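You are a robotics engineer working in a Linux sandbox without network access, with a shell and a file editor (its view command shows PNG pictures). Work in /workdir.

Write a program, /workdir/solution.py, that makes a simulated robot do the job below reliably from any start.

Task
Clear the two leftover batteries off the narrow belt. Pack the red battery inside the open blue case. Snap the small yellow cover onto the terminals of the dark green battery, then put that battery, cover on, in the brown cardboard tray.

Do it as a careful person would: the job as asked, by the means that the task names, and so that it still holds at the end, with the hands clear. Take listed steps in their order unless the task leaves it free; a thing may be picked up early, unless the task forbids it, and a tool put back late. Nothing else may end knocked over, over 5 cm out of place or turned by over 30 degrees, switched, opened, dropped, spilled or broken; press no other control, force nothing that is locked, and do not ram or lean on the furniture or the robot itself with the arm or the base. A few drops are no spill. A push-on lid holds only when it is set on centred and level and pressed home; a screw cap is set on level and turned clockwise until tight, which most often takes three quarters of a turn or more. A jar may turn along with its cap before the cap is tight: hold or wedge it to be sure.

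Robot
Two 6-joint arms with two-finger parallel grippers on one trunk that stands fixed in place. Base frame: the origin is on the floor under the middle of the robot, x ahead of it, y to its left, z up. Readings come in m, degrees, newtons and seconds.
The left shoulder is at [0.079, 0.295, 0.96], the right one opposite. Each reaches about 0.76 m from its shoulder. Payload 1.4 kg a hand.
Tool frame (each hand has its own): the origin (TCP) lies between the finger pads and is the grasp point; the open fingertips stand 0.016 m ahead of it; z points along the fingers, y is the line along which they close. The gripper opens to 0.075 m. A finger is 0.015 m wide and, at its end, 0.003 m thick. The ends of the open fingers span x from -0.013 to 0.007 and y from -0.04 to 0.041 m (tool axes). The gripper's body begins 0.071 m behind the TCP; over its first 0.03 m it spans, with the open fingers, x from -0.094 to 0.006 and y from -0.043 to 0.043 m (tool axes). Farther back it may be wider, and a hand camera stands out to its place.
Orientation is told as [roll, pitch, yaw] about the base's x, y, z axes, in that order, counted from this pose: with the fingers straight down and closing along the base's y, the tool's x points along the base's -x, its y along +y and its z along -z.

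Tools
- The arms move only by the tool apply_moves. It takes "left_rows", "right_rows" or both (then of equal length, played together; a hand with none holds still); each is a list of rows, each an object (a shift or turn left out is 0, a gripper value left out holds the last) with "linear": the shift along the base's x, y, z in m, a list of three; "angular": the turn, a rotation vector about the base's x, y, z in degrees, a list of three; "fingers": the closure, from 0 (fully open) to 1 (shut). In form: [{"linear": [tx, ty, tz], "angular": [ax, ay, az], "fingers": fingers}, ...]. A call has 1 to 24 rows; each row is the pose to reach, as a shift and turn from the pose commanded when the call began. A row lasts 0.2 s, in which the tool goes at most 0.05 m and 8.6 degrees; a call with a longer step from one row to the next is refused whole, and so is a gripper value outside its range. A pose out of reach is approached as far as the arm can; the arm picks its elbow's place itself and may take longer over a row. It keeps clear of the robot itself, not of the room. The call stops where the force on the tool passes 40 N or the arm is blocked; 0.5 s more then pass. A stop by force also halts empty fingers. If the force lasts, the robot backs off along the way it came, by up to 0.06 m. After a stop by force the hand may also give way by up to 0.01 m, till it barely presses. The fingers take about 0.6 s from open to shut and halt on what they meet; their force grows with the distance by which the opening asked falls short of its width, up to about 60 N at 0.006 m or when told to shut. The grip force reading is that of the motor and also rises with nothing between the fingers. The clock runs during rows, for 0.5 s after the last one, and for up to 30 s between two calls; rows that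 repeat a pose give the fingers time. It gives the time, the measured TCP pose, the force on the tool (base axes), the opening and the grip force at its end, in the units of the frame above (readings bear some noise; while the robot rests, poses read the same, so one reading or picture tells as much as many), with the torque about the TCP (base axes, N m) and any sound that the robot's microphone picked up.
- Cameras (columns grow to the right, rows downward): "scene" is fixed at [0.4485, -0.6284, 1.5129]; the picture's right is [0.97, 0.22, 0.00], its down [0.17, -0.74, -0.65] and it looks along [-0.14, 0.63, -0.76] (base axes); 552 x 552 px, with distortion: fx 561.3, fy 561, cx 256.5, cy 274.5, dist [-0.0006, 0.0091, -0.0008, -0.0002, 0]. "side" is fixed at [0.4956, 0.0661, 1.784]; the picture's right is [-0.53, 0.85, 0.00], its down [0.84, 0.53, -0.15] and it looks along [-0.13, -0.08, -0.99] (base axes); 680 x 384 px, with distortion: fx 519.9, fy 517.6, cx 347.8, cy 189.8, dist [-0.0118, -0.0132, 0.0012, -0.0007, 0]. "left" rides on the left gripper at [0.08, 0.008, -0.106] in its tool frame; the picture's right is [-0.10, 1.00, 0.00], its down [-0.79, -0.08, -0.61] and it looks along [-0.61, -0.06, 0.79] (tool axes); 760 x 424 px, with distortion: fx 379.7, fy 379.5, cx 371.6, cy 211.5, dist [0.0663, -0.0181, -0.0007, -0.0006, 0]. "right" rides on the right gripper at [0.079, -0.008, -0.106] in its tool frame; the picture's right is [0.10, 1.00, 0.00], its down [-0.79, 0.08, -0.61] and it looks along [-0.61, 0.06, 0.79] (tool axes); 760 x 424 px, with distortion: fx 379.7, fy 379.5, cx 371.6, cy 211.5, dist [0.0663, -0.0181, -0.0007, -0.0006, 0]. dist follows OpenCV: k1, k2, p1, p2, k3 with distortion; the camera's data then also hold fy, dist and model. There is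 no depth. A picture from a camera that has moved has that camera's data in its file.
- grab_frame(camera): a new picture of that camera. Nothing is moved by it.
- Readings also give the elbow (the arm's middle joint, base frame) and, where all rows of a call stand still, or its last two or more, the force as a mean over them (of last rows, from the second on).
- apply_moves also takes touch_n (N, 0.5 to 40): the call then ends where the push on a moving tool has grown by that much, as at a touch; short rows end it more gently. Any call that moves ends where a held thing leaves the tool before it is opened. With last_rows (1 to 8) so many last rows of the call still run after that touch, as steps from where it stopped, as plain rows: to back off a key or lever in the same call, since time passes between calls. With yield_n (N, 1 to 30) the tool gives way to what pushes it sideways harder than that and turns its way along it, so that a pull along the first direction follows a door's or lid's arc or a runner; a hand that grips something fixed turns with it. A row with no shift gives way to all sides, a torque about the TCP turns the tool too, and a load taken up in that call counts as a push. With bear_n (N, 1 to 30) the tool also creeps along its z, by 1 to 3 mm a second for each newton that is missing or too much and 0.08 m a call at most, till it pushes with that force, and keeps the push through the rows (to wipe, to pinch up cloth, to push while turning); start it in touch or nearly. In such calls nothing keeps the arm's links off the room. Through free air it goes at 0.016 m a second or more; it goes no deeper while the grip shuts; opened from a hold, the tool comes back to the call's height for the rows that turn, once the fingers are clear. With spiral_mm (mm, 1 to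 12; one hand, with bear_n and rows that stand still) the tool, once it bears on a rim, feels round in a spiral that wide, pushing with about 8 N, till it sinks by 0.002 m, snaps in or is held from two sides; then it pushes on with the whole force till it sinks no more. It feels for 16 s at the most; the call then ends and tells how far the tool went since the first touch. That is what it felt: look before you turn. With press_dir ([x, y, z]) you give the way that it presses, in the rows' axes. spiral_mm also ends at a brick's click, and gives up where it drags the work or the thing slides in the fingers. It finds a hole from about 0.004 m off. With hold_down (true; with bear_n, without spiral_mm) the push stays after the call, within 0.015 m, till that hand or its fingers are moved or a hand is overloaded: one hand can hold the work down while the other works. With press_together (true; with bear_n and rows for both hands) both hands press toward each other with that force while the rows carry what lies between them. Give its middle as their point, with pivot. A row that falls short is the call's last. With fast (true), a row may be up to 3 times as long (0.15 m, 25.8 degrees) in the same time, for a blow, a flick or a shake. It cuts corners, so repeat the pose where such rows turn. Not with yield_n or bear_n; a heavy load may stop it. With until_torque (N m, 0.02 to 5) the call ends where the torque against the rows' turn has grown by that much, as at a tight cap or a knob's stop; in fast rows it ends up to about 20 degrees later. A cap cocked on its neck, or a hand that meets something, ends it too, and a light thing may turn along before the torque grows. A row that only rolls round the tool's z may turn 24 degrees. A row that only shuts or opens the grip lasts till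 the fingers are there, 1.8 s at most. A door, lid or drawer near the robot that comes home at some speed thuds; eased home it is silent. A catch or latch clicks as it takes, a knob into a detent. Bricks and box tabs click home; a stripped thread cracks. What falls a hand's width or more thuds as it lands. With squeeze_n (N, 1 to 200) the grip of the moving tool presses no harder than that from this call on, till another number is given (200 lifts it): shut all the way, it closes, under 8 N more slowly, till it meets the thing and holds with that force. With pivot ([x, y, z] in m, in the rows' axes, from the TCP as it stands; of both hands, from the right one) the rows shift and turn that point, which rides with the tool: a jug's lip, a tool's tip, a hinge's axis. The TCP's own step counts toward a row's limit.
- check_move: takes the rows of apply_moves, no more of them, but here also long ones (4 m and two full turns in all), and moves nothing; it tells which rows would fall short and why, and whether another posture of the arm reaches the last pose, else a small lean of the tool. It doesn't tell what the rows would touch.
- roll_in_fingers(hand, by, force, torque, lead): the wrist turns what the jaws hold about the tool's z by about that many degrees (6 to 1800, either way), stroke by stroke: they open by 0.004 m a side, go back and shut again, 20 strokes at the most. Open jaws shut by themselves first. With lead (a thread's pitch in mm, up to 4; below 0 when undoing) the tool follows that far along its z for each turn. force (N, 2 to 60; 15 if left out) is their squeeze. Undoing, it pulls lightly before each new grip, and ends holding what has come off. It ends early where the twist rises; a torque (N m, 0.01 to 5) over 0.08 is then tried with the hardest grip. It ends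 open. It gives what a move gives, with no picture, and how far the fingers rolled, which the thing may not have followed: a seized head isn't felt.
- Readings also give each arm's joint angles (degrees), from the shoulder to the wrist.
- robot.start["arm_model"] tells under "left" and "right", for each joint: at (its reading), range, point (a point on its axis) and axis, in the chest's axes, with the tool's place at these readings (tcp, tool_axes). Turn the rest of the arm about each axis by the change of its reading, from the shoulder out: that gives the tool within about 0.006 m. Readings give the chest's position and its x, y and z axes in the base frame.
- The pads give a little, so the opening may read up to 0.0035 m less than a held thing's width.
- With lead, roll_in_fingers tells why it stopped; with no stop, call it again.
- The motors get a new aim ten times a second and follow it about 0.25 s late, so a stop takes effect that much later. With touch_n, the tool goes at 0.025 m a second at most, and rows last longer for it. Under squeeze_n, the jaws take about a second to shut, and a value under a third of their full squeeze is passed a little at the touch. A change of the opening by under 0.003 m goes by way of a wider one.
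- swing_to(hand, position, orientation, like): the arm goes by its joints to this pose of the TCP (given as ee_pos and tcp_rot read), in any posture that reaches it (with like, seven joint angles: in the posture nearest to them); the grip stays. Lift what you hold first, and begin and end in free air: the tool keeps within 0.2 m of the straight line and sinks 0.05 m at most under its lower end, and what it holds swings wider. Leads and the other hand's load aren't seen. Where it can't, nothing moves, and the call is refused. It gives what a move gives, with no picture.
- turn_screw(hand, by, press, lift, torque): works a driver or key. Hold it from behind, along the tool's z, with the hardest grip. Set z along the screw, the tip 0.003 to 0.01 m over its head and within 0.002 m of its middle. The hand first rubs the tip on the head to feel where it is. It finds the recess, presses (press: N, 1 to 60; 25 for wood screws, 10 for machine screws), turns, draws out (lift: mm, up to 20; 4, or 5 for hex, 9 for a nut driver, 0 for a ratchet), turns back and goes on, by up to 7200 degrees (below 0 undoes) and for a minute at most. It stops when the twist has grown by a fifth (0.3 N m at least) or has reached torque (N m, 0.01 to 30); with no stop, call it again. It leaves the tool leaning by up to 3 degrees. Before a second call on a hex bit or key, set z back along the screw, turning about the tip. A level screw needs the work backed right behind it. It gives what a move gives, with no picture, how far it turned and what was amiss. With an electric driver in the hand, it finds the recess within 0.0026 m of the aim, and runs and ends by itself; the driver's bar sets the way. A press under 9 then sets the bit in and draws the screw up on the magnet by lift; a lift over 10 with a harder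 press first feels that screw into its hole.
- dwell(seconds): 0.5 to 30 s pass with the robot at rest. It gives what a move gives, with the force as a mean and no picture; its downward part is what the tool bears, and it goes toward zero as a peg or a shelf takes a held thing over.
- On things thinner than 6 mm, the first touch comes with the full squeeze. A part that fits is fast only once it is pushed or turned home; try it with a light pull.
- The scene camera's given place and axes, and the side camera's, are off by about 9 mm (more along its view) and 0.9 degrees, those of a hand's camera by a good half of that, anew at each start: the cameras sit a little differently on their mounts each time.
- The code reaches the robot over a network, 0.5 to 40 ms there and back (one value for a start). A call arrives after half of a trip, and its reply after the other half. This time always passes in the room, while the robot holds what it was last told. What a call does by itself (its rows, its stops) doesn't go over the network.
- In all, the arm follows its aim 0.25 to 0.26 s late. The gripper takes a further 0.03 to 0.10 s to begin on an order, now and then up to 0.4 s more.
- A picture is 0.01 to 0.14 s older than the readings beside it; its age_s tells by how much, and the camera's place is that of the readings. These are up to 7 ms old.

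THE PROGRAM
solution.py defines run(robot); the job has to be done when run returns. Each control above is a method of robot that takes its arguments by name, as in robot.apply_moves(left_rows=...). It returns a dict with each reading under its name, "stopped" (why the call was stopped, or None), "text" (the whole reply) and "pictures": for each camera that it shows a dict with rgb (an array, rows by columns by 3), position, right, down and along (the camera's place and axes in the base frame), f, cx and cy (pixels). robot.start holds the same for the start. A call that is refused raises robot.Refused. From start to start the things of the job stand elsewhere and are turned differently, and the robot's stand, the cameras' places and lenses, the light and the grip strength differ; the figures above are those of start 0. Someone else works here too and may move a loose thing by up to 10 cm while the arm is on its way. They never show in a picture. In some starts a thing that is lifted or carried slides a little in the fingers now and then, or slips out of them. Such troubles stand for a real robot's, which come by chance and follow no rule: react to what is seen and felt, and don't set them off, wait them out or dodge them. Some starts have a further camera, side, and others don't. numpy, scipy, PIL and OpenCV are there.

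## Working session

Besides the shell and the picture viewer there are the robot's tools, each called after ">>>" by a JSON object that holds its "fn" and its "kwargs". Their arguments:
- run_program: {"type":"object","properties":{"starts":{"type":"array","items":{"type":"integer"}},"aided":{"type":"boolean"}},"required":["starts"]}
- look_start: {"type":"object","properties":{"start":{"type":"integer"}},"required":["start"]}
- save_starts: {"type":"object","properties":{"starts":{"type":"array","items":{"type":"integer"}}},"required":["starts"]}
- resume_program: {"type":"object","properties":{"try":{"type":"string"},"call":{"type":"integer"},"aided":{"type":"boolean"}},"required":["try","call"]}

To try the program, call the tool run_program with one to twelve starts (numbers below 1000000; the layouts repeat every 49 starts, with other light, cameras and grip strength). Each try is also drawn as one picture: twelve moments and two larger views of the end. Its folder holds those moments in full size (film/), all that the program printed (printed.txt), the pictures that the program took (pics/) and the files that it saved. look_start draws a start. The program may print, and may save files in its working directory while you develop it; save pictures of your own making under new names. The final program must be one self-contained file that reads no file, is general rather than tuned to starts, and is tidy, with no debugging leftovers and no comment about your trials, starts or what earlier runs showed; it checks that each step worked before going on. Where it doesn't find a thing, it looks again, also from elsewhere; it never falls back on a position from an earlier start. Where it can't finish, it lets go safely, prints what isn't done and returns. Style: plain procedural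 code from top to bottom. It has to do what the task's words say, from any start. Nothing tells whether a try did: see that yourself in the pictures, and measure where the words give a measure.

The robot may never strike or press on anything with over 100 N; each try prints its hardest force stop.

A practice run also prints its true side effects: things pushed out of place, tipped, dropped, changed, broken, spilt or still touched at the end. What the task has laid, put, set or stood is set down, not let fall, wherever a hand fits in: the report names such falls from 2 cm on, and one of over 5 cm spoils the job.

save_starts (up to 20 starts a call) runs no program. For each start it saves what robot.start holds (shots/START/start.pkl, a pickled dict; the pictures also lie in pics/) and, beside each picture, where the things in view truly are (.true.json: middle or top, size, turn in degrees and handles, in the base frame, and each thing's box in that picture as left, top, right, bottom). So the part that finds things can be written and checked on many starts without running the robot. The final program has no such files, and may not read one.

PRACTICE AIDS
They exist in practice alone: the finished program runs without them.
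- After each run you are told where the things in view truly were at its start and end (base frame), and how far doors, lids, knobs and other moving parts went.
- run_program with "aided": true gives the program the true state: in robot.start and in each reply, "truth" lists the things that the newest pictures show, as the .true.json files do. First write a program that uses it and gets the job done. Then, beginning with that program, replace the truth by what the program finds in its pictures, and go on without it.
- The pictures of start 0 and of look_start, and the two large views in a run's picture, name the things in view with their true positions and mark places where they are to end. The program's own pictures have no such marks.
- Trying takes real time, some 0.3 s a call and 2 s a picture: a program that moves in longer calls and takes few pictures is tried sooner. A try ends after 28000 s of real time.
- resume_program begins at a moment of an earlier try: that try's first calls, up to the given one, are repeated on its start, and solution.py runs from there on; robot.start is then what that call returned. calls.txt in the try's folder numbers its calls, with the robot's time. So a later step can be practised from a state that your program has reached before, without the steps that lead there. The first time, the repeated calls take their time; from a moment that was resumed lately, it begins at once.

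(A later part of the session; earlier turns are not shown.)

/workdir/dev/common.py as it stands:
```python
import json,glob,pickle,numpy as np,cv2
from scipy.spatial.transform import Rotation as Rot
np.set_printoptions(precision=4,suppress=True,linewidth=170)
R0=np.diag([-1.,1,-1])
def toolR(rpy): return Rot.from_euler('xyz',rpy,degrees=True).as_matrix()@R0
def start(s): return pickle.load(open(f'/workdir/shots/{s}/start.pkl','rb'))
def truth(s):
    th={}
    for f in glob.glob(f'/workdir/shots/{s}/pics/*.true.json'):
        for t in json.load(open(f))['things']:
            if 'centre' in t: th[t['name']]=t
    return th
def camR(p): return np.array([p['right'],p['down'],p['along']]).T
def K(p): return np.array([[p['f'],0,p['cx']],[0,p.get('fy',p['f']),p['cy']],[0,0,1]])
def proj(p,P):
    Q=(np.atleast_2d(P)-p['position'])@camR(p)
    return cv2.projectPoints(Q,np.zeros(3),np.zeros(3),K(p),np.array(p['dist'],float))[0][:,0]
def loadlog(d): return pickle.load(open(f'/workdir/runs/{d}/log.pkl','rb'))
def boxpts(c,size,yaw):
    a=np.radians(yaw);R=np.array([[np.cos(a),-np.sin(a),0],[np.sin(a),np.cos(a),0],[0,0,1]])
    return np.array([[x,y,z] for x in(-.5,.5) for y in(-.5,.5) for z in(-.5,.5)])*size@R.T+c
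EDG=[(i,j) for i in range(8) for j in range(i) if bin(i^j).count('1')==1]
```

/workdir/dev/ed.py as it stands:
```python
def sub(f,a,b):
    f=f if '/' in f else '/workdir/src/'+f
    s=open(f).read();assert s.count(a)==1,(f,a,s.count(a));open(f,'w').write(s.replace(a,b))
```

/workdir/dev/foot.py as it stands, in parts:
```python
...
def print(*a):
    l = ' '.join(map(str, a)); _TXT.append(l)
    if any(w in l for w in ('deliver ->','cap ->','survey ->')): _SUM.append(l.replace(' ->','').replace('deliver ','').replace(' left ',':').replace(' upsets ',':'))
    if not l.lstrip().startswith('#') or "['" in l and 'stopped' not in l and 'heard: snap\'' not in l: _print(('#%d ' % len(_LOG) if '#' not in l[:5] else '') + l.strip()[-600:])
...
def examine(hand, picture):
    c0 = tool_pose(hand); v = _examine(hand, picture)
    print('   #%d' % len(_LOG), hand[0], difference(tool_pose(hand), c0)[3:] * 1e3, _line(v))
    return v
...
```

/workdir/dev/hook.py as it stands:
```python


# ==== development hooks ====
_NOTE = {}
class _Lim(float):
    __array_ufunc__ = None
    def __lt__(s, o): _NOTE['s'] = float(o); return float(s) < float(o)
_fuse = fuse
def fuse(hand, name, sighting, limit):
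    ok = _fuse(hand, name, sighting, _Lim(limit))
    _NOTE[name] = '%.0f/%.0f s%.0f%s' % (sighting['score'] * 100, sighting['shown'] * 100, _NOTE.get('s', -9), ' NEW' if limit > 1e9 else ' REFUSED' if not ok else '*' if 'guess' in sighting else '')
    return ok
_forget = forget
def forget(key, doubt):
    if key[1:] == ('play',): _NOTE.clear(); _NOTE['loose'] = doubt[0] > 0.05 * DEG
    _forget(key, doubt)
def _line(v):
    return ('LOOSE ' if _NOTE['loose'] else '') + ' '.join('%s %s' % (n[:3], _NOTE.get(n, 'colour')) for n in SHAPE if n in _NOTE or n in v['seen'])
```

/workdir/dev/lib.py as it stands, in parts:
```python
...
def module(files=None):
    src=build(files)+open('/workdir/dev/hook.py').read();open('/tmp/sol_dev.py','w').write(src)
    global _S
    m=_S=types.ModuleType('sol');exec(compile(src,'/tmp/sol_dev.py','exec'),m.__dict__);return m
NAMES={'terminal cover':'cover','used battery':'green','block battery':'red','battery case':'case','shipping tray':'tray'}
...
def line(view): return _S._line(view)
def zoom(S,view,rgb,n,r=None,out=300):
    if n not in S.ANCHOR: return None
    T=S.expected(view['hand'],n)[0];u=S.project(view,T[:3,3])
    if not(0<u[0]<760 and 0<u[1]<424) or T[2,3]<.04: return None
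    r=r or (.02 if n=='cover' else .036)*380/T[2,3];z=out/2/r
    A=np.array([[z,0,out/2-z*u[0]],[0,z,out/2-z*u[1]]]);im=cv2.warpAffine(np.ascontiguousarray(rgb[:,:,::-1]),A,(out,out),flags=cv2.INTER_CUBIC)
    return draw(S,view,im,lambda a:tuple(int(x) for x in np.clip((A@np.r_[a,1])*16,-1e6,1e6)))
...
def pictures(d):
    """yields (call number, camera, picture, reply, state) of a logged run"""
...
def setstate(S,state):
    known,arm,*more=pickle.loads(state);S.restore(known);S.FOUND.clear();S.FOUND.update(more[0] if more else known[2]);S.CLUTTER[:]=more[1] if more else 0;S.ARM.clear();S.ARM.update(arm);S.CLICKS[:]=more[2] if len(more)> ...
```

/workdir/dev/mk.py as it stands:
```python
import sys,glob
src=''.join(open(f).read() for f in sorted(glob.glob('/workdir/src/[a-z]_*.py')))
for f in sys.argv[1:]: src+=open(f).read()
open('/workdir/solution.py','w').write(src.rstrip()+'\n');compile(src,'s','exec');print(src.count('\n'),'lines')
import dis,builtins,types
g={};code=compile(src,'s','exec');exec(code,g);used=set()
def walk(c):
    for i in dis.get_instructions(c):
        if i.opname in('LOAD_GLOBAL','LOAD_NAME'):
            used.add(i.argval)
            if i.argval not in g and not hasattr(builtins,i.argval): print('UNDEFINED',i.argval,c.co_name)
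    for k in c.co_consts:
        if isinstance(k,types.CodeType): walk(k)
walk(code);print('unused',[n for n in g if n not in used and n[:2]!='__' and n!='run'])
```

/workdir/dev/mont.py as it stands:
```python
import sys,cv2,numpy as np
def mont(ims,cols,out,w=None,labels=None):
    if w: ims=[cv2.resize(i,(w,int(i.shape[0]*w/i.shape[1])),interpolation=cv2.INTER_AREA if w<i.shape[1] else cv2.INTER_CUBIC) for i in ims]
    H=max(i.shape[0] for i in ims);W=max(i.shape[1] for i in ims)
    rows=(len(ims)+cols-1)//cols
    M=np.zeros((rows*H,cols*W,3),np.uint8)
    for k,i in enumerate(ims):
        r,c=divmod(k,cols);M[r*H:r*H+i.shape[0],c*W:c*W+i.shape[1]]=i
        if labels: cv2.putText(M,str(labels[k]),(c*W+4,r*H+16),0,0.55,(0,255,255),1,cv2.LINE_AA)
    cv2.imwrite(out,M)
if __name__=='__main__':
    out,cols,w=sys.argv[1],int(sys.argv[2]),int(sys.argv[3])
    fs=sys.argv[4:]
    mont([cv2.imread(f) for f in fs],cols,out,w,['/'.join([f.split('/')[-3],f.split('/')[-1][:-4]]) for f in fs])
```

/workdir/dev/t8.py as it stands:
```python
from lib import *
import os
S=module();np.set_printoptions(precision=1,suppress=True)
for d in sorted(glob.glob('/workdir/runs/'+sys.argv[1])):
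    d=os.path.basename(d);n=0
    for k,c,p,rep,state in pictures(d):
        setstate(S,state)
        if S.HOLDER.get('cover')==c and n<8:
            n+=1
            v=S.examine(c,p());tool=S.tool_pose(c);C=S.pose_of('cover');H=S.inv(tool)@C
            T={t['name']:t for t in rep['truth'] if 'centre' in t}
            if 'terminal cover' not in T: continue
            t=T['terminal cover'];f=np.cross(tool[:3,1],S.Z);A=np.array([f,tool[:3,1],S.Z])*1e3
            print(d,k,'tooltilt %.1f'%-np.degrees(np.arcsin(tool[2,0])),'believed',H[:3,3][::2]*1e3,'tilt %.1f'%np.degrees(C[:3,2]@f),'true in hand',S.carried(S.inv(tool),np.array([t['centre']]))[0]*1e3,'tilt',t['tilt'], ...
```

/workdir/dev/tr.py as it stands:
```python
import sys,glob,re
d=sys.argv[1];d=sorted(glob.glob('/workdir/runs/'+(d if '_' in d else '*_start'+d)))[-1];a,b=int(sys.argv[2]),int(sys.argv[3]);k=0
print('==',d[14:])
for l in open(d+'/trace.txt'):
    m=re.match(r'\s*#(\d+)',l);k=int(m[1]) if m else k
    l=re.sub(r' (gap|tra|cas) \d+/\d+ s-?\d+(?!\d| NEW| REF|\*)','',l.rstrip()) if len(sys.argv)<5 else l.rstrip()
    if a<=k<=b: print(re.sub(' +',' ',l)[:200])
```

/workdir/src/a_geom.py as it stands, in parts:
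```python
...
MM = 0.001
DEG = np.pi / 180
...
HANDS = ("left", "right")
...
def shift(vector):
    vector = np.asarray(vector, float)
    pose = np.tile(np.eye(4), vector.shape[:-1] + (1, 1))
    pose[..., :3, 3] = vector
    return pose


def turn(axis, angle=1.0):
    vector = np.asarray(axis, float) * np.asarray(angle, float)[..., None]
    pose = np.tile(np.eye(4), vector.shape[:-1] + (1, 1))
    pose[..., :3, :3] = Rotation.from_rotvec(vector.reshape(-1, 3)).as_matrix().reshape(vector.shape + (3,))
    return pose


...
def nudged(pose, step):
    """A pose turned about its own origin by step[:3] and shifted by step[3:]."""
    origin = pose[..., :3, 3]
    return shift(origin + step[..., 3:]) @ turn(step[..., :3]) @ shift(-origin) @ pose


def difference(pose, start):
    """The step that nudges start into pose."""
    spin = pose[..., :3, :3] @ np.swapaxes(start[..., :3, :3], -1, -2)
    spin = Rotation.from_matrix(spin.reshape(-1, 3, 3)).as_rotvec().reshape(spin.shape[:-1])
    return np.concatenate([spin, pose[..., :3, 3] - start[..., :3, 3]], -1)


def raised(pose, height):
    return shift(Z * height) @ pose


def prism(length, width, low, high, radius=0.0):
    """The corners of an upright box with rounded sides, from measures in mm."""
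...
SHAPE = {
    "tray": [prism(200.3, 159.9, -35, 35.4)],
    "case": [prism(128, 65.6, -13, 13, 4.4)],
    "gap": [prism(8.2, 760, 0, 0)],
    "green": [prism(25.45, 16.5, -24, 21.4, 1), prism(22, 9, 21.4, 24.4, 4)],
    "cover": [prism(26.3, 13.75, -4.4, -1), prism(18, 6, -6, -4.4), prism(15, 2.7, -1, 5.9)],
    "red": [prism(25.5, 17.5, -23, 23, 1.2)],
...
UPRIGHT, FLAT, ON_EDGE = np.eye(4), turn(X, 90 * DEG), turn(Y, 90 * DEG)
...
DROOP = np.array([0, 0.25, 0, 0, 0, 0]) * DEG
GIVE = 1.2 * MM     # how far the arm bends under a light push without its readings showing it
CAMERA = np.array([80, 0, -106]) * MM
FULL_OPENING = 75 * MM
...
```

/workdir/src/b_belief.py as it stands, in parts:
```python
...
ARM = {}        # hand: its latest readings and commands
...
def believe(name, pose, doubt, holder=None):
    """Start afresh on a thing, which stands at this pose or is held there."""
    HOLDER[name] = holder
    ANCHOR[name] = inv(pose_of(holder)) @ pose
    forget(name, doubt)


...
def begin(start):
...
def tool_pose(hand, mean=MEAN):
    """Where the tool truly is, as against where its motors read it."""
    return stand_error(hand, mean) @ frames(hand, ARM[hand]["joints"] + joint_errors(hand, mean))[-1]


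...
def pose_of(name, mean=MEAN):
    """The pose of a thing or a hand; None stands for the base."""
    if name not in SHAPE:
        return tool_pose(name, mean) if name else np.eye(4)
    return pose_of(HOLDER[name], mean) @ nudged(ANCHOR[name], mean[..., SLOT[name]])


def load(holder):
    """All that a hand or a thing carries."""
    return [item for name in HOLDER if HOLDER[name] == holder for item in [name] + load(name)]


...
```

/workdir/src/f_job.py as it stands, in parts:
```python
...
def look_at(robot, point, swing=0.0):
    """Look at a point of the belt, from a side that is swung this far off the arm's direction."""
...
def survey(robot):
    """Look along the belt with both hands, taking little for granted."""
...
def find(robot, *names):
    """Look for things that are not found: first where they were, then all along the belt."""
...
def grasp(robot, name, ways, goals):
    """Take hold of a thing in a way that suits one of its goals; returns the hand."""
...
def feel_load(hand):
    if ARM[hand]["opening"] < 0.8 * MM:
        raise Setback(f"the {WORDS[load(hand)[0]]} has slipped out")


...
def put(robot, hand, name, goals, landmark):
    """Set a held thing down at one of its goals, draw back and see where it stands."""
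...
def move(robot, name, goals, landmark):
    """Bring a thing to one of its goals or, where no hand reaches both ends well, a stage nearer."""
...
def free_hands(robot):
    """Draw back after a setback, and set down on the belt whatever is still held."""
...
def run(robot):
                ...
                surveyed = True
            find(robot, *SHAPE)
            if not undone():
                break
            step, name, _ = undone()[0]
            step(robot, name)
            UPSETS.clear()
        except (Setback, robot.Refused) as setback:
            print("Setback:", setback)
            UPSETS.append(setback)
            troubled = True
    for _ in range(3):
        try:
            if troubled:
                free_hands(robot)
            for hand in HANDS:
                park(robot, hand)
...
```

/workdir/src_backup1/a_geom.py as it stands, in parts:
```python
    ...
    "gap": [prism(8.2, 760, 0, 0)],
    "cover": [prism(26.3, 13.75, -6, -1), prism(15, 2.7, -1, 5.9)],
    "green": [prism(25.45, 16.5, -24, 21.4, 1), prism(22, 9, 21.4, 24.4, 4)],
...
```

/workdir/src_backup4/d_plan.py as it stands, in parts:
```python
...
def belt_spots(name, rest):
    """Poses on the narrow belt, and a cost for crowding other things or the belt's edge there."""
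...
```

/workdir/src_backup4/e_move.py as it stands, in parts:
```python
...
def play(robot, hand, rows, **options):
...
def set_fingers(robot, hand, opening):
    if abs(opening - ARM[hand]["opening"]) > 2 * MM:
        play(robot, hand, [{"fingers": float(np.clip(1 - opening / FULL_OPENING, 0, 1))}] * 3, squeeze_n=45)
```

```bash
cd /workdir/dev; export OMP_NUM_THREADS=1; for d in ../runs/01[3-9]_* ../runs/02*; do [ -f $d/trace.txt ] && grep -q Setback $d/trace.txt && echo "${d:8}: $(grep Setback $d/trace.txt | sed 's/Setback: //; s/; the commanded pose is now the measured one//; s/stopped in row [0-9]* //; s/the //g; s/battery //g' | cut -c1-50 | tr '\n' '|')"; done; python3 t8.py '020_*' | awk '{k=$1; a[k]=$0} END{for(k in a) print a[k]}' | cut -c1-190; python3 tr.py 020_start2 88 102
```

```text
013_start1: left arm stopped: (left hand): held thing left too|
013_start7: fingers have missed red battery|case is never where it was|cover has moved|cover has moved|cover has moved|cover has moved|cover has moved|cover has moved|
015_start7: no hand gets at red battery|no hand gets at red battery|no hand gets at red battery|no hand gets at red battery|
016_start10: no hand gets at cover|
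016_start11: green is not where it was|
016_start12: no hand gets at red battery|
016_start13: right hand reaches no place for cover|
016_start15: (left hand): held thing left tool|red has slipped out|(left hand): held thing left tool|red has slipped out|no hand gets at red battery|no hand gets at red battery|no hand gets at red battery|
016_start36: something is in way of green battery|
016_start7: cover has moved|cover has moved|cover has moved|cover has moved|cover has moved|cover has moved|cover has moved|cover has moved|cover has moved|cover has moved|cover has moved|cover has moved|cover has moved|cover has moved|
017_start11: no hand gets at green battery|no hand gets at green battery|no hand gets at green battery|
017_start16: red is not where it was|(left hand): held thing left tool|(left hand): held thing left tool|(left hand): held thing left tool|something is in way of green battery|something is in way of green battery|something is in way of green battery|something is in way of green battery|something is in way of green battery|something is in way of green battery|something is in way of green battery|something is in way of green battery|something is in way of green battery|something is in way of green battery|something is in way of green battery|something is in way of green battery|something is in way of green battery|something is in way of green battery|
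017_start19: red is not where it was|
018_start24: red is not where it was|
018_start25: red is not where it was|left hand reaches no place for cover|
018_start28: right arm cannot reach that far|
018_start30: red is not where it was|
019_start31: red is not where it was|
019_start32: cover does not snap on|
019_start33: red is not where it was|
019_start34: red is not where it was|
020_start1: (left hand): held thing left tool|
020_start2: green is not where it was|
020_start3: red is not where it was|
020_start4: red is not where it was|
020_start1 97 tooltilt 23.2 believed [ 1.9 18.8] tilt 0.5 true in hand [-3.1  5.2 21.2] tilt 1 err [-5.6 -5.3  0.2] green err [-5.3 -5.3 -0.3] age 0.11
020_start2 76 tooltilt 29.2 believed [ 6.3 17.4] tilt 0.4 true in hand [ 0.2  0.6 19.5] tilt 2 err [-6.3 -0.8 -1.1] green err [-8.1 -0.7 -0.1] age 0.05
020_start3 118 tooltilt 15.5 believed [ 3.  18.1] tilt -0.9 true in hand [14.8  1.3 13.5] tilt 1 err [12.6 -1.3 -1.3] green err [11.2 -2.1  0. ] age 0.04
020_start4 89 tooltilt 18.6 believed [ 3.2 18.2] tilt -0.2 true in hand [-4.3  6.2 20.3] tilt 0 err [-7.8 -6.3 -0.4] green err [-8.1 -6.   0. ] age 0.04
020_start5 105 tooltilt 23.9 believed [ 2.9 19.9] tilt 0.2 true in hand [12.6  2.3 14.8] tilt 2 err [11.  -2.4 -0.8] green err [10.6 -2.1  0.2] age 0.03
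020_start32 79 tooltilt 18.2 believed [ 1.9 18.5] tilt 0.9 true in hand [  7.3 -10.   15.4] tilt 0 err [ 6.  10.  -1.2] green err [ 6.5 10.5  0.2] age 0.1
020_start6 81 tooltilt 34.8 believed [ 5.4 18.4] tilt -0.4 true in hand [12.4 -2.1 14. ] tilt 1 err [8.2 2.1 0.4] green err [ 8.6  2.4 -0. ] age 0.04
020_start0 84 tooltilt 14.2 believed [ 0.  19.3] tilt -0.1 true in hand [-0.5 -7.3 19.2] tilt 1 err [-0.5  7.2 -0.2] green err [-0.8  7.3  0. ] age 0.09
== 020_start2
 #92 l [-0.2 -0.3 -0. ] gre 73/54 s0 cov colour
#92 cap -> left 1
#92 best_grip -> green 5.3 right w16 (0.543 0.112 0.770 h16 t45)
#92 best_grip -> green 5.3 right w16 (0.543 0.112 0.770 h16 t45)
 #95 r [ 3.5 -8.4 -6.1] LOOSE cov 87/100 s38 REFUSED
Setback: the green battery is not where it was
 #102 l [0.1 0.1 0.1] gre 52/80 s0 NEW cov colour
#102 best_grip -> green 5.2 right w16 (0.542 0.112 0.770 h16 t45)
#102 best_grip -> green 5.2 right w16 (0.542 0.112 0.770 h16 t45)
```

```bash
cd /workdir/dev; export OMP_NUM_THREADS=1; python3 - <<'E'
from ed import sub
sub('a_geom.py','GIVE = 1.2 * MM ','GIVE = 0.9 * MM ')
E
cat > drop.py <<'E'


# ==== development: self-inflicted drops and shifted beliefs ====
_travel = travel; _undone = undone
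def undone(): return [s for s in _undone() if not (_SKIPRED and s[1] == 'red')]
def travel(robot, hand, goal):
    what = '+'.join(load(hand))
    if _DROPS and _DROPS[0][0] == what:
        _, part, height, tilt = _DROPS.pop(0); start = tool_pose(hand)
        mid = nudged(start, part * difference(goal, start))
        if height: mid = raised(mid, start[2, 3] + height * MM - mid[2, 3])
        _travel(robot, hand, mid @ turn(X, tilt * DEG))
        print('DROP', what)
        play(robot, hand, [{'fingers': float(1 - (ARM[hand]['opening'] + (16 if tilt else 6) * MM) / FULL_OPENING)}] * 4)
        set_fingers(robot, hand, 0)
        feel_load(hand)
    _travel(robot, hand, goal)
_cap = cap
def cap(robot, name):
    if _DROPS and _DROPS[0][0] == 'green':
        spots = belt_spots(name, UPRIGHT)
        return move(robot, name, lambda: spots, name)
    _cap(robot, name)
E
cat > x4.py <<'E'
_SKIPRED = True; _DROPS = [('cover', 0.3, 70, 25), ('green', 0.0, 30, 30)]
def _run(robot):
    begin(robot.start)
    for hand in HANDS: examine(hand, robot.start["pictures"][hand])
    survey(robot); find(robot, *SHAPE)
    for name in ('cover', 'green'):
        try:
            if name == 'cover':
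                spots = belt_spots(name, UPRIGHT)
                put(robot, grasp(robot, name, rib_grips, lambda: spots), name, lambda: spots, name)
            else: cap(robot, name)
        except Setback as s:
            print('Setback', s); free_hands(robot)
        p = pose_of(name)[:2, 3]
        for swing in (0, 60, -60): look_at(robot, p, swing * DEG)
E
python3 mk.py hook.py foot.py drop.py x4.py
```

```text
1474 lines
unused ['_N']
```

>>> {"fn": "run_program", "kwargs": {"starts": [1,4,6,8], "aided": true}}

```text
start 1: the program ran to its end; ended at 111 s after 73 calls; force stops 0; side effects: used battery was dropped, not set down; used battery was let fall 7 cm into its place; picture: runs/021_start1/film.png
truly, at the start (base frame, m): block battery middle [0.459, 0.109, 0.744], turned -84.0 degrees; blue battery case top [0.479, 0.252, 0.738], turned -80.0 degrees; used battery middle [0.463, 0.026, 0.759], turned -53.0 degrees; shipping tray top [0.512, -0.223, 0.74], turned 0.0 degrees; terminal cover middle [0.47, -0.1, 0.741], turned -90.0 degrees; battery case middle [0.479, 0.252, 0.748], turned -80.0 degrees; shipping tray middle [0.512, -0.223, 0.771], turned 0.0 degrees
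truly, at the end (base frame, m): block battery middle [0.459, 0.109, 0.744], turned -84.0 degrees; blue battery case top [0.479, 0.252, 0.738], turned -80.0 degrees; used battery middle [0.439, 0.057, 0.748], turned -158.0 degrees; shipping tray top [0.512, -0.223, 0.74], turned 0.0 degrees; battery case middle [0.479, 0.252, 0.748], turned -80.0 degrees; terminal cover middle [0.508, -0.076, 0.74], turned -55.0 degrees; tape measure middle [0.7, 0.187, 0.768], turned -90.0 degrees; shipping tray middle [0.512, -0.223, 0.771], turned 0.0 degrees
truly, parts that move: infeed emergency stop slides from 0 (shut) to 6 (open) mm: 0 at the start, 0 to 0 on the way, 0 at the end; infeed start button slides from 0 (shut) to 3 (open) mm: -0 at the start, -0 to -0 on the way, -0 at the end; infeed main switch turns from 0 (shut) to 90 (open) degrees: 90 at the start, 90 to 90 on the way, 90 at the end; infeed mode selector turns from -35 (shut) to 35 (open) degrees: -35 at the start, -35 to -35 on the way, -35 at the end
#35 DROP cover
#36 ['heard: thud']
#37 Setback the cover has slipped out
#61 DROP green
#63 Setback the green battery has slipped out
#10 survey:0 | calls 73 pics 18 cpu 15

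start 4: the program ran to its end; ended at 112 s after 73 calls; force stops 0; side effects: used battery was dropped, not set down; used battery was let fall 6 cm into its place; picture: runs/021_start4/film.png
truly, at the start (base frame, m): block battery middle [0.458, 0.106, 0.744], turned 128.0 degrees; blue battery case top [0.485, 0.248, 0.738], turned -115.0 degrees; used battery middle [0.451, 0.038, 0.759], turned -58.0 degrees; shipping tray top [0.449, -0.36, 0.739], turned -89.0 degrees; terminal cover middle [0.42, -0.1, 0.741], turned -90.0 degrees; battery case middle [0.485, 0.248, 0.748], turned -115.0 degrees; shipping tray middle [0.449, -0.36, 0.77], turned -89.0 degrees; tape measure middle [0.65, 0.155, 0.768], turned -90.0 degrees
truly, at the end (base frame, m): block battery middle [0.458, 0.106, 0.744], turned 128.0 degrees; blue battery case top [0.485, 0.248, 0.738], turned -115.0 degrees; used battery middle [0.424, 0.067, 0.748], turned 43.0 degrees; shipping tray top [0.449, -0.36, 0.739], turned -89.0 degrees; battery case middle [0.485, 0.248, 0.748], turned -115.0 degrees; tape measure middle [0.65, 0.155, 0.768], turned -90.0 degrees; shipping tray middle [0.449, -0.36, 0.77], turned -89.0 degrees; terminal cover middle [0.467, -0.098, 0.741], turned -87.0 degrees
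truly, parts that move: infeed emergency stop slides from 0 (shut) to 6 (open) mm: 0 at the start, 0 to 0 on the way, 0 at the end; infeed start button slides from 0 (shut) to 3 (open) mm: -0 at the start, -0 to -0 on the way, -0 at the end; infeed main switch turns from 0 (shut) to 90 (open) degrees: 90 at the start, 90 to 90 on the way, 90 at the end; infeed mode selector turns from -35 (shut) to 35 (open) degrees: -35 at the start, -35 to -35 on the way, -35 at the end
#35 DROP cover
#37 Setback the cover has slipped out
#61 DROP green
#63 Setback the green battery has slipped out
#10 survey:0 | calls 73 pics 18 cpu 17

start 6: the program ran to its end; ended at 111 s after 71 calls; force stops 0; side effects: used battery was dropped, not set down; used battery was let fall 6 cm into its place; picture: runs/021_start6/film.png
truly, at the start (base frame, m): block battery middle [0.544, 0.048, 0.744], turned -88.0 degrees; blue battery case top [0.552, 0.323, 0.738], turned 116.0 degrees; used battery middle [0.524, 0.107, 0.759], turned 172.0 degrees; shipping tray top [0.501, -0.309, 0.74], turned 114.0 degrees; terminal cover middle [0.47, -0.1, 0.741], turned -90.0 degrees; shipping tray middle [0.501, -0.309, 0.771], turned 114.0 degrees; battery case middle [0.552, 0.323, 0.748], turned 116.0 degrees; tape measure middle [0.624, 0.1, 0.768], turned -90.0 degrees
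truly, at the end (base frame, m): block battery middle [0.544, 0.048, 0.744], turned -88.0 degrees; blue battery case top [0.552, 0.323, 0.738], turned 116.0 degrees; used battery middle [0.495, 0.068, 0.748], turned 178.0 degrees; shipping tray top [0.501, -0.309, 0.74], turned 114.0 degrees; battery case middle [0.552, 0.323, 0.748], turned 116.0 degrees; tape measure middle [0.624, 0.1, 0.768], turned -90.0 degrees; shipping tray middle [0.501, -0.309, 0.771], turned 114.0 degrees; terminal cover middle [0.504, -0.097, 0.74], turned -102.0 degrees
truly, parts that move: infeed emergency stop slides from 0 (shut) to 6 (open) mm: 0 at the start, 0 to 0 on the way, 0 at the end; infeed start button slides from 0 (shut) to 3 (open) mm: -0 at the start, -0 to -0 on the way, -0 at the end; infeed main switch turns from 0 (shut) to 90 (open) degrees: 90 at the start, 90 to 90 on the way, 90 at the end; infeed mode selector turns from -35 (shut) to 35 (open) degrees: -35 at the start, -35 to -35 on the way, -35 at the end
#34 DROP cover
#35 ['heard: thud']
#36 Setback the cover has slipped out
#59 DROP green
#61 Setback the green battery has slipped out
#10 survey:0 | calls 71 pics 18 cpu 15

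start 8: the program ran to its end; ended at 111 s after 72 calls; force stops 0; side effects: used battery was dropped, not set down; used battery was let fall 7 cm into its place; picture: runs/021_start8/film.png
truly, at the start (base frame, m): block battery middle [0.61, 0.025, 0.744], turned -177.0 degrees; blue battery case top [0.562, 0.266, 0.738], turned -139.0 degrees; used battery middle [0.578, 0.098, 0.759], turned -29.0 degrees; shipping tray top [0.58, -0.396, 0.739], turned -96.0 degrees; terminal cover middle [0.52, -0.1, 0.741], turned -90.0 degrees; battery case middle [0.562, 0.266, 0.748], turned -139.0 degrees; shipping tray middle [0.58, -0.396, 0.77], turned -96.0 degrees
truly, at the end (base frame, m): block battery middle [0.61, 0.025, 0.744], turned -177.0 degrees; blue battery case top [0.562, 0.266, 0.738], turned -139.0 degrees; used battery middle [0.553, 0.071, 0.744], turned -44.0 degrees; shipping tray top [0.58, -0.396, 0.739], turned -96.0 degrees; battery case middle [0.562, 0.266, 0.748], turned -139.0 degrees; terminal cover middle [0.551, -0.104, 0.74], turned -112.0 degrees; shipping tray middle [0.58, -0.396, 0.77], turned -96.0 degrees; tape measure middle [0.931, 0.1, 0.768], turned -90.0 degrees
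truly, parts that move: infeed main switch turns from 0 (shut) to 90 (open) degrees: 90 at the start, 90 to 90 on the way, 90 at the end; infeed emergency stop slides from 0 (shut) to 6 (open) mm: 0 at the start, 0 to 0 on the way, 0 at the end
#33 DROP cover
#35 Setback the cover has slipped out
#60 DROP green
#62 Setback the green battery has slipped out
#10 survey:0 | calls 72 pics 18 cpu 13
```

```bash
cd /workdir/dev; export OMP_NUM_THREADS=1; cat > t9.py <<'E'
from lib import *
import os
S=module();ims=[];lab=[];name=sys.argv[2];TN={v:k for k,v in NAMES.items()}[name]
for d in sorted(glob.glob('/workdir/runs/'+sys.argv[1])):
    d=os.path.basename(d);P=list(pictures(d));n=0
    for k,c,p,rep,state in P:
        t=[t for t in rep['truth'] if t['name']==TN]
        if not t or t[0]['tilt']<8 or n>=3: continue
        n+=1
        if n==1: print(d,t[0])
        setstate(S,state);p=p();v=S.examine(c,p);print('  ',k,line(v),(S.pose_of(name)[:3,3]*1e3).round(),S.pose_of(name)[:3,2].round(2))
        if name not in v['seen']: S.believe(name,S.shift(t[0]['centre']),np.zeros(6))
        A=dict(S.ANCHOR)
        if len(sys.argv)<4: S_draw=S.SHAPE; S.SHAPE={n:[] for n in S.SHAPE}
        im=zoom(S,v,p['rgb'],name,r=None,out=250)
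        if len(sys.argv)<4: S.SHAPE=S_draw
        if im is not None: ims.append(im);lab.append(d[9:]+':%d'%k)
mont(ims,6,'m.png',None,lab)
E
python3 t9.py '021*' cover; cp m.png m1.png; python3 t9.py '021*' green; python3 -c "
import cv2,numpy as np
cv2.imwrite('m.png',np.vstack([cv2.imread('m1.png'),cv2.imread('m.png')]))"
```

```text
021_start1 {'name': 'terminal cover', 'centre': [0.508, -0.076, 0.74], 'size': [0.026, 0.014, 0.012], 'yaw': -55.0, 'tilt': 129, 'foot_top_z': [0.731, 0.749]}
   41 tra 60/35 s0 gap 100/35 s0 gre colour [470. -84. 742.] [-0.4  -0.1   0.91]
   43 tra 92/51 s12* gre 68/100 s1 red 78/100 s1 [470. -84. 742.] [-0.4  -0.1   0.91]
   45 tra 78/55 s1 gap 100/30 s0 gre 73/97 s4 red 58/100 s1 [470. -84. 742.] [-0.4  -0.1   0.91]
021_start6 {'name': 'terminal cover', 'centre': [0.504, -0.097, 0.74], 'size': [0.026, 0.014, 0.012], 'yaw': -102.0, 'tilt': 129, 'foot_top_z': [0.731, 0.749]}
   40 tra 86/27 s0 gap 92/31 s0 red 86/79 s0 [487. -96. 742.] [-0.41  0.01  0.91]
   42 tra 82/36 s0 cov 50/100 s-0 NEW red 76/100 s4 [518. -92. 741.] [ 0. -0.  1.]
   44 tra 67/41 s1 gap 87/48 s1 gre 82/100 s3 red 62/100 s0 [517. -92. 741.] [ 0. -0.  1.]
021_start8 {'name': 'terminal cover', 'centre': [0.551, -0.104, 0.74], 'size': [0.026, 0.014, 0.012], 'yaw': -112.0, 'tilt': 129, 'foot_top_z': [0.731, 0.749]}
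   39 tra 95/36 s0 cas 96/34 s0 gap 94/45 s0 red 86/100 s0 [545. -97. 742.] [-0.39  0.02  0.92]
   41 gap 100/23 s0 gre 76/55 s1 cov 53/100 s-0 NEW red 78/100 s0 [ 571. -102.  741.] [ 0. -0.  1.]
   43 gap 98/54 s0 gre 86/100 s2 cov colour red 88/71 s1 [ 571. -102.  741.] [ 0. -0.  1.]
021_start1 {'name': 'used battery', 'centre': [0.439, 0.057, 0.748], 'size': [0.026, 0.017, 0.048], 'yaw': -158.0, 'tilt': 90, 'foot_top_z': [0.735, 0.761]}
   69 cas 87/46 s1 gap 97/41 s0 red 74/73 s0 [453.  24. 761.] [0.39 0.26 0.88]
   71 tra 64/43 s3 cas 45/36 s2 gap 100/32 s0 gre 60/100 s0 NEW red 91/50 s1 [438.  61. 743.] [-0.46  0.89 -0.  ]
   73 tra 84/26 s0 gap 100/22 s1 gre colour cov 57/100 s-0 NEW red 78/100 s0 [438.  61. 743.] [-0.46  0.89 -0.  ]
021_start4 {'name': 'used battery', 'centre': [0.424, 0.067, 0.748], 'size': [0.026, 0.017, 0.048], 'yaw': 43.0, 'tilt': 90, 'foot_top_z': [0.735, 0.761]}
   69 cas 53/68 s2 gap 100/57 s0 gre 56/100 s1 NEW cov 73/100 s4 red 67/79 s0 [419.  65. 743.] [-0.53  0.85  0.01]
   71 LOOSE gap 100/48 s1 gre 52/100 s9 cov 85/100 s1 NEW red colour [420.  64. 743.] [-0.52  0.85  0.01]
   73 gre colour cov 66/100 s17 red colour [419.  64. 743.] [-0.52  0.85  0.  ]
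021_start6 {'name': 'used battery', 'centre': [0.495, 0.068, 0.748], 'size': [0.026, 0.017, 0.048], 'yaw': 178.0, 'tilt': 90, 'foot_top_z': [0.735, 0.761]}
   67 cas 92/67 s1 gap 88/32 s0 red 77/100 s0 [531. 104. 761.] [0.1  0.46 0.88]
   69 gap 88/51 s0 gre 56/100 s1 NEW cov colour red 62/100 s2 [504.  70. 748.] [-0.01 -1.    0.01]
   71 gap 100/31 s0 gre 90/100 s6 red 90/100 s0 [504.  70. 748.] [-0. -1.  0.]
021_start8 {'name': 'used battery', 'centre': [0.553, 0.071, 0.744], 'size': [0.026, 0.017, 0.048], 'yaw': -44.0, 'tilt': 90, 'foot_top_z': [0.735, 0.752]}
   68 tra 99/20 s0 cas 94/100 s2 gap 100/45 s0 gre 61/100 s0 NEW red 81/100 s0 [571.  72. 743.] [-0.72 -0.69 -0.  ]
   70 cas 95/31 s1 gap 100/57 s0 gre 48/100 s0 cov colour red 89/100 s0 [571.  72. 743.] [-0.72 -0.69  0.  ]
   72 cas 98/30 s0 gap 100/55 s1 gre 73/100 s5 [571.  72. 743.] [-0.72 -0.69 -0.  ]
```

View /workdir/dev/m.png

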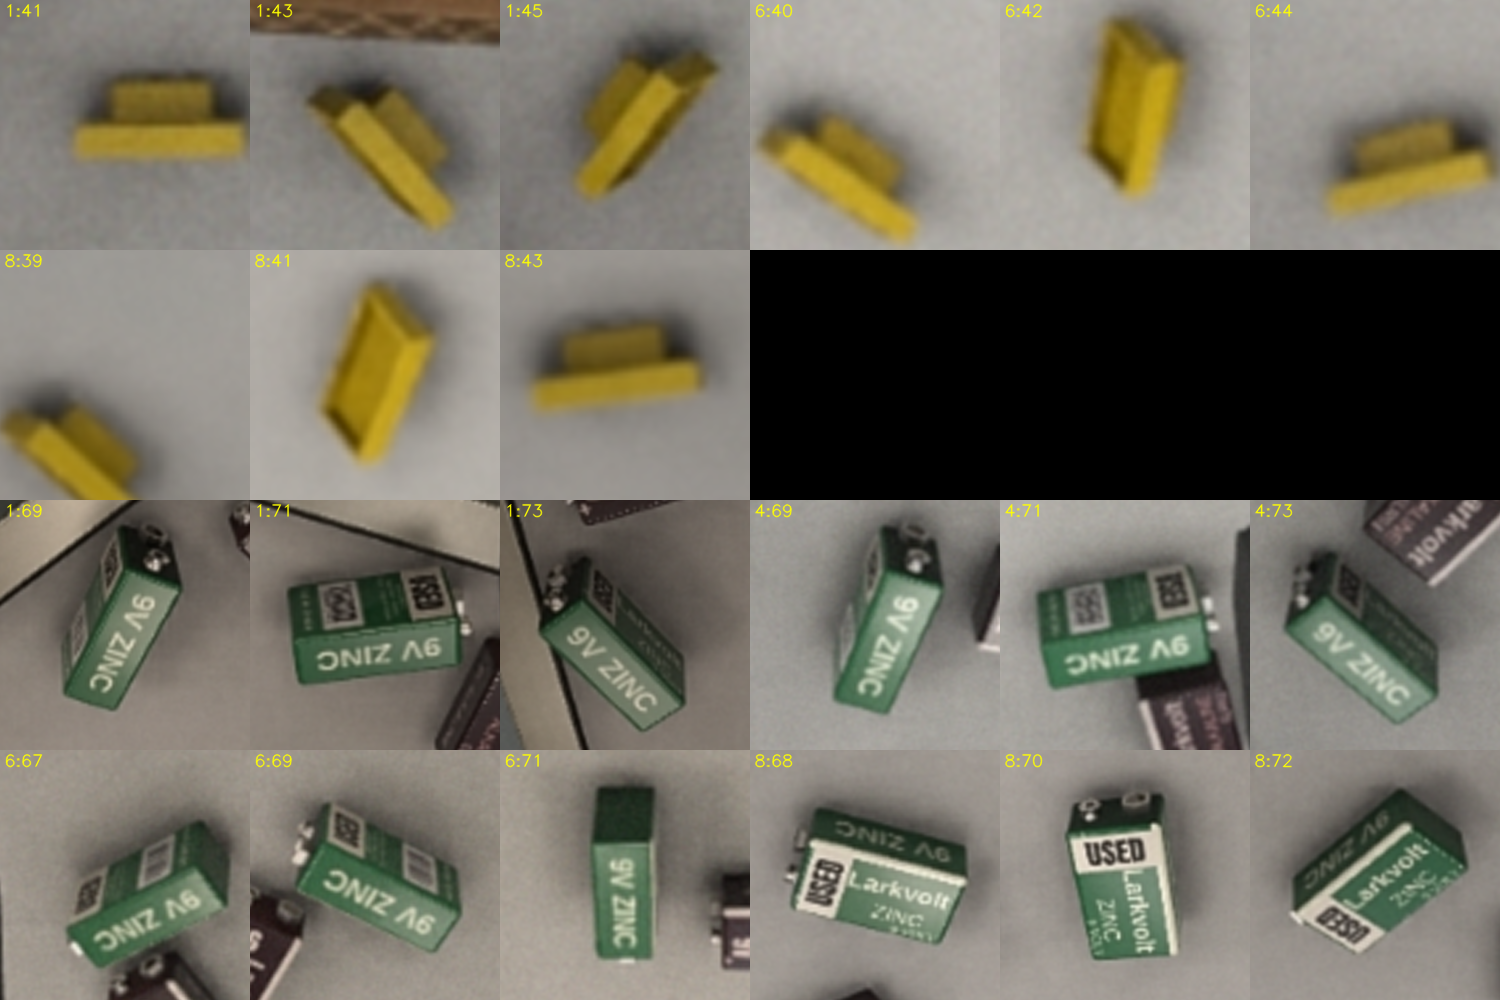

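```bash
cd /workdir/dev; export OMP_NUM_THREADS=1; python3 - <<'E'
from ed import sub
sub('a_geom.py','"cover": [prism(26.3, 13.75, -4.4, -1), prism(18, 6, -6, -4.4), prism(15, 2.7, -1, 5.9)],','"cover": [prism(26.3, 13.75, -6, -1), prism(15, 2.7, -1, 5.9)],')
E
V="[(None,(1,1,.7,.7),(.3,2,.3,.7,.1,.7)),((0,0),(.6,1,.7,.7),(.2,.3,.2,.1,.1,.2)),((0,-.9),(.6,1,.7,.7),(.2,.3,.2,.1,.1,.2))]"
python3 sn.py "$V" '020_*' > /tmp/a.txt & python3 sn.py "$V" ; wait; cat /tmp/a.txt
```

```text
017_start11 t12 S [-1.1  0.8] r-2 [ 0.8 -1.4] s2 L0 | [-0.8  0.3] r-0 [ 0.  -0.5] s3 L0 | [-1.3 -0. ] r-0 [ 0.2 -0.8] s4 L0
017_start14 t3 S [-1.3  0.4] r-2 [ 1.  -1.8] s3 L0 | [-1.1  0.1] r-0 [ 0.2 -0.7] s3 L0 | [-1.5 -0.2] r-0 [ 0.5 -1.2] s5 L0
017_start16 t18 S [-1.7  0.5] r-1 [-0.3 -2.6] s3 L0 | [-1.5  0.1] r-0 [-1. -2.] s5 L0 | [-1.9 -0.4] r0 [-0.8 -2.2] s8 L0
017_start18 t12 S [-1.3  0.4] r-1 [ 1.2 -1.1] s2 L0 | [-1.1  0. ] r-0 [ 0.2 -0.1] s3 L0 | [-1.6 -0.4] r-0 [ 0.4 -0.3] s6 L0
017_start19 t16 S [-1.5  1. ] r-1 [ 0.5 -2.9] s4 L0 | [-1.1  0.2] r-0 [-0.2 -2.2] s4 L0 | [-1.6 -0.1] r-0 [-0.2 -2.2] s6 L0
017_start20 t22 S [-2.2  0.9] r-1 [ 1.7 -1.2] s7 L0 | [-1.8  0.2] r-0 [ 0.7 -0.4] s8 L0 | [-2.4 -0.1] r-0 [ 1.  -0.6] s12 L0
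017_start21 t10 - [-0.8  1. ] r-1 [ 0.1 -1.4] s4 L0 | [-0.6  0.6] r-0 [-0.5 -0.5] s3 L0 | [-1.   0.3] r-0 [-0.2 -0.9] s4 L0
017_start7 t-10 S [0.1 0. ] r-1 [ 0.9 -2.1] s0 L0 | [0.1 0. ] r-0 [ 0.7 -1.6] s0 L0 | [-0.1 -0.2] r-0 [ 1.  -2.3] s0 L0
018_start22 t15 S [-1.4  1.4] r-3 [ 1.4 -1.7] s5 L0 | [-0.9  0.8] r-0 [ 0.2 -0.7] s4 L0 | [-1.5  0.4] r-0 [ 0.5 -1. ] s6 L0
018_start23 t7 S [-2.   0.5] r-1 [ 1.2 -2.4] s5 L0 | [-1.6 -0.2] r-0 [ 0.8 -1.8] s7 L0 | [-2.1 -0.4] r-0 [ 1.1 -2.3] s10 L0
018_start24 t19 S [-1.4  1.7] r-4 [ 3.4 -3.5] s8 L0 | [-0.8  0.7] r-0 [ 1.5 -2.1] s4 L0 | [-1.4  0.5] r-0 [ 1.9 -2.5] s6 L0
018_start25 t38 - [-1.   0.4] r2 [ 2.4 -0.4] s2 L0 | [-0.9  0. ] r0 [1.5 0.2] s3 L0 | [-1.6 -0.3] r0 [1.8 0. ] s7 L0
018_start27 t14 S [-1.1  0.7] r-0 [ 1.8 -2.4] s3 L0 | [-0.9  0.3] r-0 [ 1.4 -1.9] s3 L0 | [-1.4  0. ] r-0 [ 1.7 -2.3] s5 L0
018_start28 t13 - [-1.9  0.7] r-1 [ 21.9 -23. ] s5 L0 | [-1.6  0.2] r-0 [ 21.3 -22.5] s6 L0 | [-2.1 -0.2] r-0 [ 21.5 -22.7] s9 L0
018_start29 t31 S [-1.2  0.5] r1 [ 2.5 -3.2] s4 L0 | [-1.1 -0. ] r-0 [ 1.3 -2.3] s4 L0 | [-1.8 -0.4] r0 [ 1.6 -2.5] s7 L0
018_start30 t-11 S [-0.8 -0.2] r-1 [ 0.6 -1.5] s1 L0 | [-0.8 -0.3] r-0 [ 0.5 -0.9] s1 L0 | [-1.  -0.5] r-0 [ 0.8 -1.7] s2 L0
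019_start31 t27 S [-1.4  0.6] r0 [ 1.8 -2.1] s6 L0 | [-1.2  0.2] r-0 [ 0.  -0.5] s7 L0 | [-1.9 -0.1] r-0 [ 0.4 -0.8] s10 L0
019_start32 t14 - [-1.5  1.5] r-2 [ 0.  -1.3] s6 L0 | [-1.2  0.9] r-0 [-0.5 -0.7] s6 L0 | [-1.7  0.6] r-0 [-0.4 -0.9] s7 L0
019_start33 t-1 S [-1.2  0.4] r-2 [ 1.4 -3.5] s2 L0 | [-1.   0.1] r-0 [ 1.1 -3. ] s2 L0 | [-1.2 -0.3] r-0 [ 1.3 -3.3] s3 L0
019_start34 t16 S [-1.   1.6] r-0 [-0.4 -2.8] s4 L0 | [-0.6  1. ] r-0 [-0.8 -2.3] s4 L0 | [-1.1  0.6] r-0 [-0.6 -2.6] s4 L0
019_start35 t12 S [-1.2  0.8] r-3 [ 3.1 -3.2] s6 L0 | [-0.9  0.3] r-0 [ 1.7 -1.9] s5 L0 | [-1.4  0. ] r-0 [ 2.1 -2.4] s7 L0
019_start37 t43 S [-0.3  0.3] r4 [ 0.6 -3. ] s5 L0 | [-0.4  0.1] r1 [-0.6 -2.1] s5 L0 | [-1.1 -0.4] r2 [-0.4 -2.2] s5 L0
019_start38 t20 S [-1.3  0.6] r-3 [ 1.1 -1.6] s4 L0 | [-1.   0.2] r-0 [-1.  -0.1] s4 L0 | [-1.6 -0.1] r-0 [-0.6 -0.4] s7 L0
019_start39 t31 S [-1.2  1.7] r-1 [ 1.1 -2.2] s6 L0 | [-0.6  0.9] r-0 [-0.4 -1.5] s4 L0 | [-1.3  0.6] r0 [-0.2 -1.6] s5 L0
[[ 1.27 -0.01 -2.31]
 [ 0.32  0.01 -1.42]
 [ 0.58  0.01 -1.76]] [[0.93 0.59 0.75]
 [0.81 0.54 0.84]
 [0.85 0.55 0.83]]
020_start0 t14 S [-2.1  0.4] r-3 [ 0.7 -1.3] s6 L0 | [-1.8 -0.1] r-0 [-0.4 -0.3] s7 L0 | [-2.3 -0.4] r-0 [-0.  -0.7] s11 L0
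     believed-true [ 1.2 -0.2  0.2] | [ 0.3 -0.2  1. ] | [ 0.6 -0.2  0.6]
020_start1 t23 S [-1.3  1.3] r-3 [ 1.  -1.2] s5 L0 | [-0.9  0.7] r-0 [-0.  -0.7] s4 L0 | [-1.5  0.3] r-0 [ 0.2 -0.9] s6 L0
     believed-true [1.3 0.4 0.9] | [0.4 0.5 1.4] | [0.6 0.5 1.2]
020_start2 t29 S [-0.7 -0. ] r-2 [ 1.5 -2.7] s14 L0 | [-0.6 -0.2] r-0 [-0.3 -1.8] s8 L0 | [-1.2 -0.6] r-0 [ 0.1 -2. ] s8 L0
     believed-true [ 3.1 -0.1 -0.2] | [1.7 0.1 0.5] | [2.1 0.1 0.3]
020_start3 t14 S [-0.9  2.1] r-4 [ 1.7 -3.7] s7 L0 | [-0.3  1.3] r-0 [ 0.5 -2.6] s5 L0 | [-0.8  1. ] r-0 [ 0.8 -2.9] s4 L0
     believed-true [ 2.8  0.6 -1.6] | [ 1.6  0.6 -0.7] | [ 1.9  0.6 -1. ]
020_start32 t17 S [-1.9  1.2] r-0 [-0. -1.] s6 L0 | [-1.5  0.6] r-0 [-0.2 -0.9] s6 L0 | [-2.1  0.2] r-0 [-0.  -1.1] s9 L0
     believed-true [ 1.  -0.3 -0.4] | [ 0.6 -0.2 -0.1] | [ 0.9 -0.2 -0.4]
020_start4 t18 S [-1.   0.9] r-2 [ 1.8 -2.3] s4 L0 | [-0.8  0.4] r-0 [ 0.5 -1.1] s4 L0 | [-1.3  0.1] r-0 [ 0.9 -1.5] s6 L0
     believed-true [1.7 0.1 0.5] | [0.6 0.2 1.4] | [1.  0.1 1. ]
020_start5 t23 S [-1.4  0.4] r-2 [ 1.3 -1.5] s4 L0 | [-1.2  0. ] r-0 [-0.5 -0.2] s4 L0 | [-1.8 -0.3] r-0 [-0.  -0.6] s8 L0
     believed-true [ 2.4 -0.2  0.1] | [ 1.1 -0.1  1.1] | [ 1.5 -0.1  0.7]
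020_start6 t34 S [-2.4  1.5] r1 [ 1.4 -1.6] s11 L0 | [-1.9  0.3] r-0 [-0.2 -0.4] s9 L0 | [-2.6 -0. ] r0 [-0.  -0.6] s15 L0
     believed-true [ 0.8 -0.5  0.8] | [-0.9 -0.4  1.9] | [-0.7 -0.4  1.7]
[[ 1.79 -0.02  0.05]
 [ 0.67  0.05  0.81]
 [ 0.99  0.03  0.52]] [[0.8  0.34 0.75]
 [0.78 0.32 0.8 ]
 [0.81 0.33 0.81]]
```

```bash
cd /workdir/dev; export OMP_NUM_THREADS=1; cat t7.py; python3 tr.py 020_start4 48 92 | grep -v lower_to; python3 tr.py 020_start0 48 92 | grep cov
```

```text
# rim points: t7.py RUN:n:name ...
from lib import *
S=module();ims=[];fr=S.find_rim;last={}
def f(view,name,mixes,pixels,normals,window):
    o=fr(view,name,mixes,pixels,normals,window);last[0]=(pixels,normals,*o);return o
S.find_rim=f
for a in sys.argv[1:]:
    run,kk,n=a.split(':')
    for k,c,p,rep,state in pictures(run):
        if k==int(kk):
            setstate(S,state);p=p();v=S.examine(c,p);v['clear']=S.past_the_hand(v);v['patches']=S.patches(v,n);s=S.follow(v,n);print(a,s and (s['score'],s['shown']))
            T=S.expected(c,n)[0];u=S.project(v,T[:3,3]);z=185/((.02 if n=='cover' else .036)*380/T[2,3]);M=np.array([[z,0,185-z*u[0]],[0,z,185-z*u[1]]])
            im=cv2.warpAffine(np.ascontiguousarray(p['rgb'][:,:,::-1]),M,(370,370),flags=cv2.INTER_CUBIC)
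            for px,nn,o,fd in zip(*last[0]): cv2.circle(im,tuple(np.int32(M@np.r_[px+nn*o*fd,1]).tolist()),1,(0,255,0) if fd else (0,0,255),-1)
            ims.append(im)
mont(ims,4,'m.png',None,sys.argv[1:])
== 020_start4
 #48 l [-1.2 1.7 -0.4] gre 58/56 s1 red 62/100 s1
#48 deliver -> red left 2
#48 best_grip -> cover 1.8 left w3 (0.411 -0.096 0.758 h-90 t20)
 #50 l [ 0.9 0.5 -2.4] cov 90/100 s4
#50 best_grip -> cover 0.8 left w3 (0.411 -0.095 0.758 h-90 t20)
 #56 l [ 0.1 -0.2 0.3] cov 92/100 s2
 #60 l [0.6 0.3 0.1] cov 89/67 s1
#75 touch_down -> [-1.3 0.3 -0.6] tilt 2.0 lag 1.5 Fz 3.6
#77 grasp -> opening 1.7
 #79 l [-0.1 0.3 -0.1] cov 81/62 s3
#79 best_goal -> (0.441 0.043 0.804 h-56 t19)
 #81 l [-0.4 0.2 -0.7] gre 95/100 s3 cov 82/60 s1
#81 best_goal -> (0.441 0.044 0.804 h-56 t19)
 #85 l [0.2 0.1 0.1] gre 97/91 s2 cov 79/60 s1
 #89 l [-0.1 -0.2 0.1] gre 94/79 s2 cov 86/60 s1
 #50 l [-0.3 0.3 -0.6] cov 87/100 s2
 #53 l [ 0.2 -0.4 0.5] cov 93/80 s0
 #74 l [ 0. 0.6 -0.4] cov 76/50 s5
 #76 l [-0.4 -0.1 -0.3] gre 92/100 s0 cov 75/50 s0
 #81 l [0.4 0.1 0. ] gre 98/82 s1 cov 80/48 s1
 #84 l [ 0.2 -0.3 0.3] gre 96/73 s0 cov 82/44 s0
```

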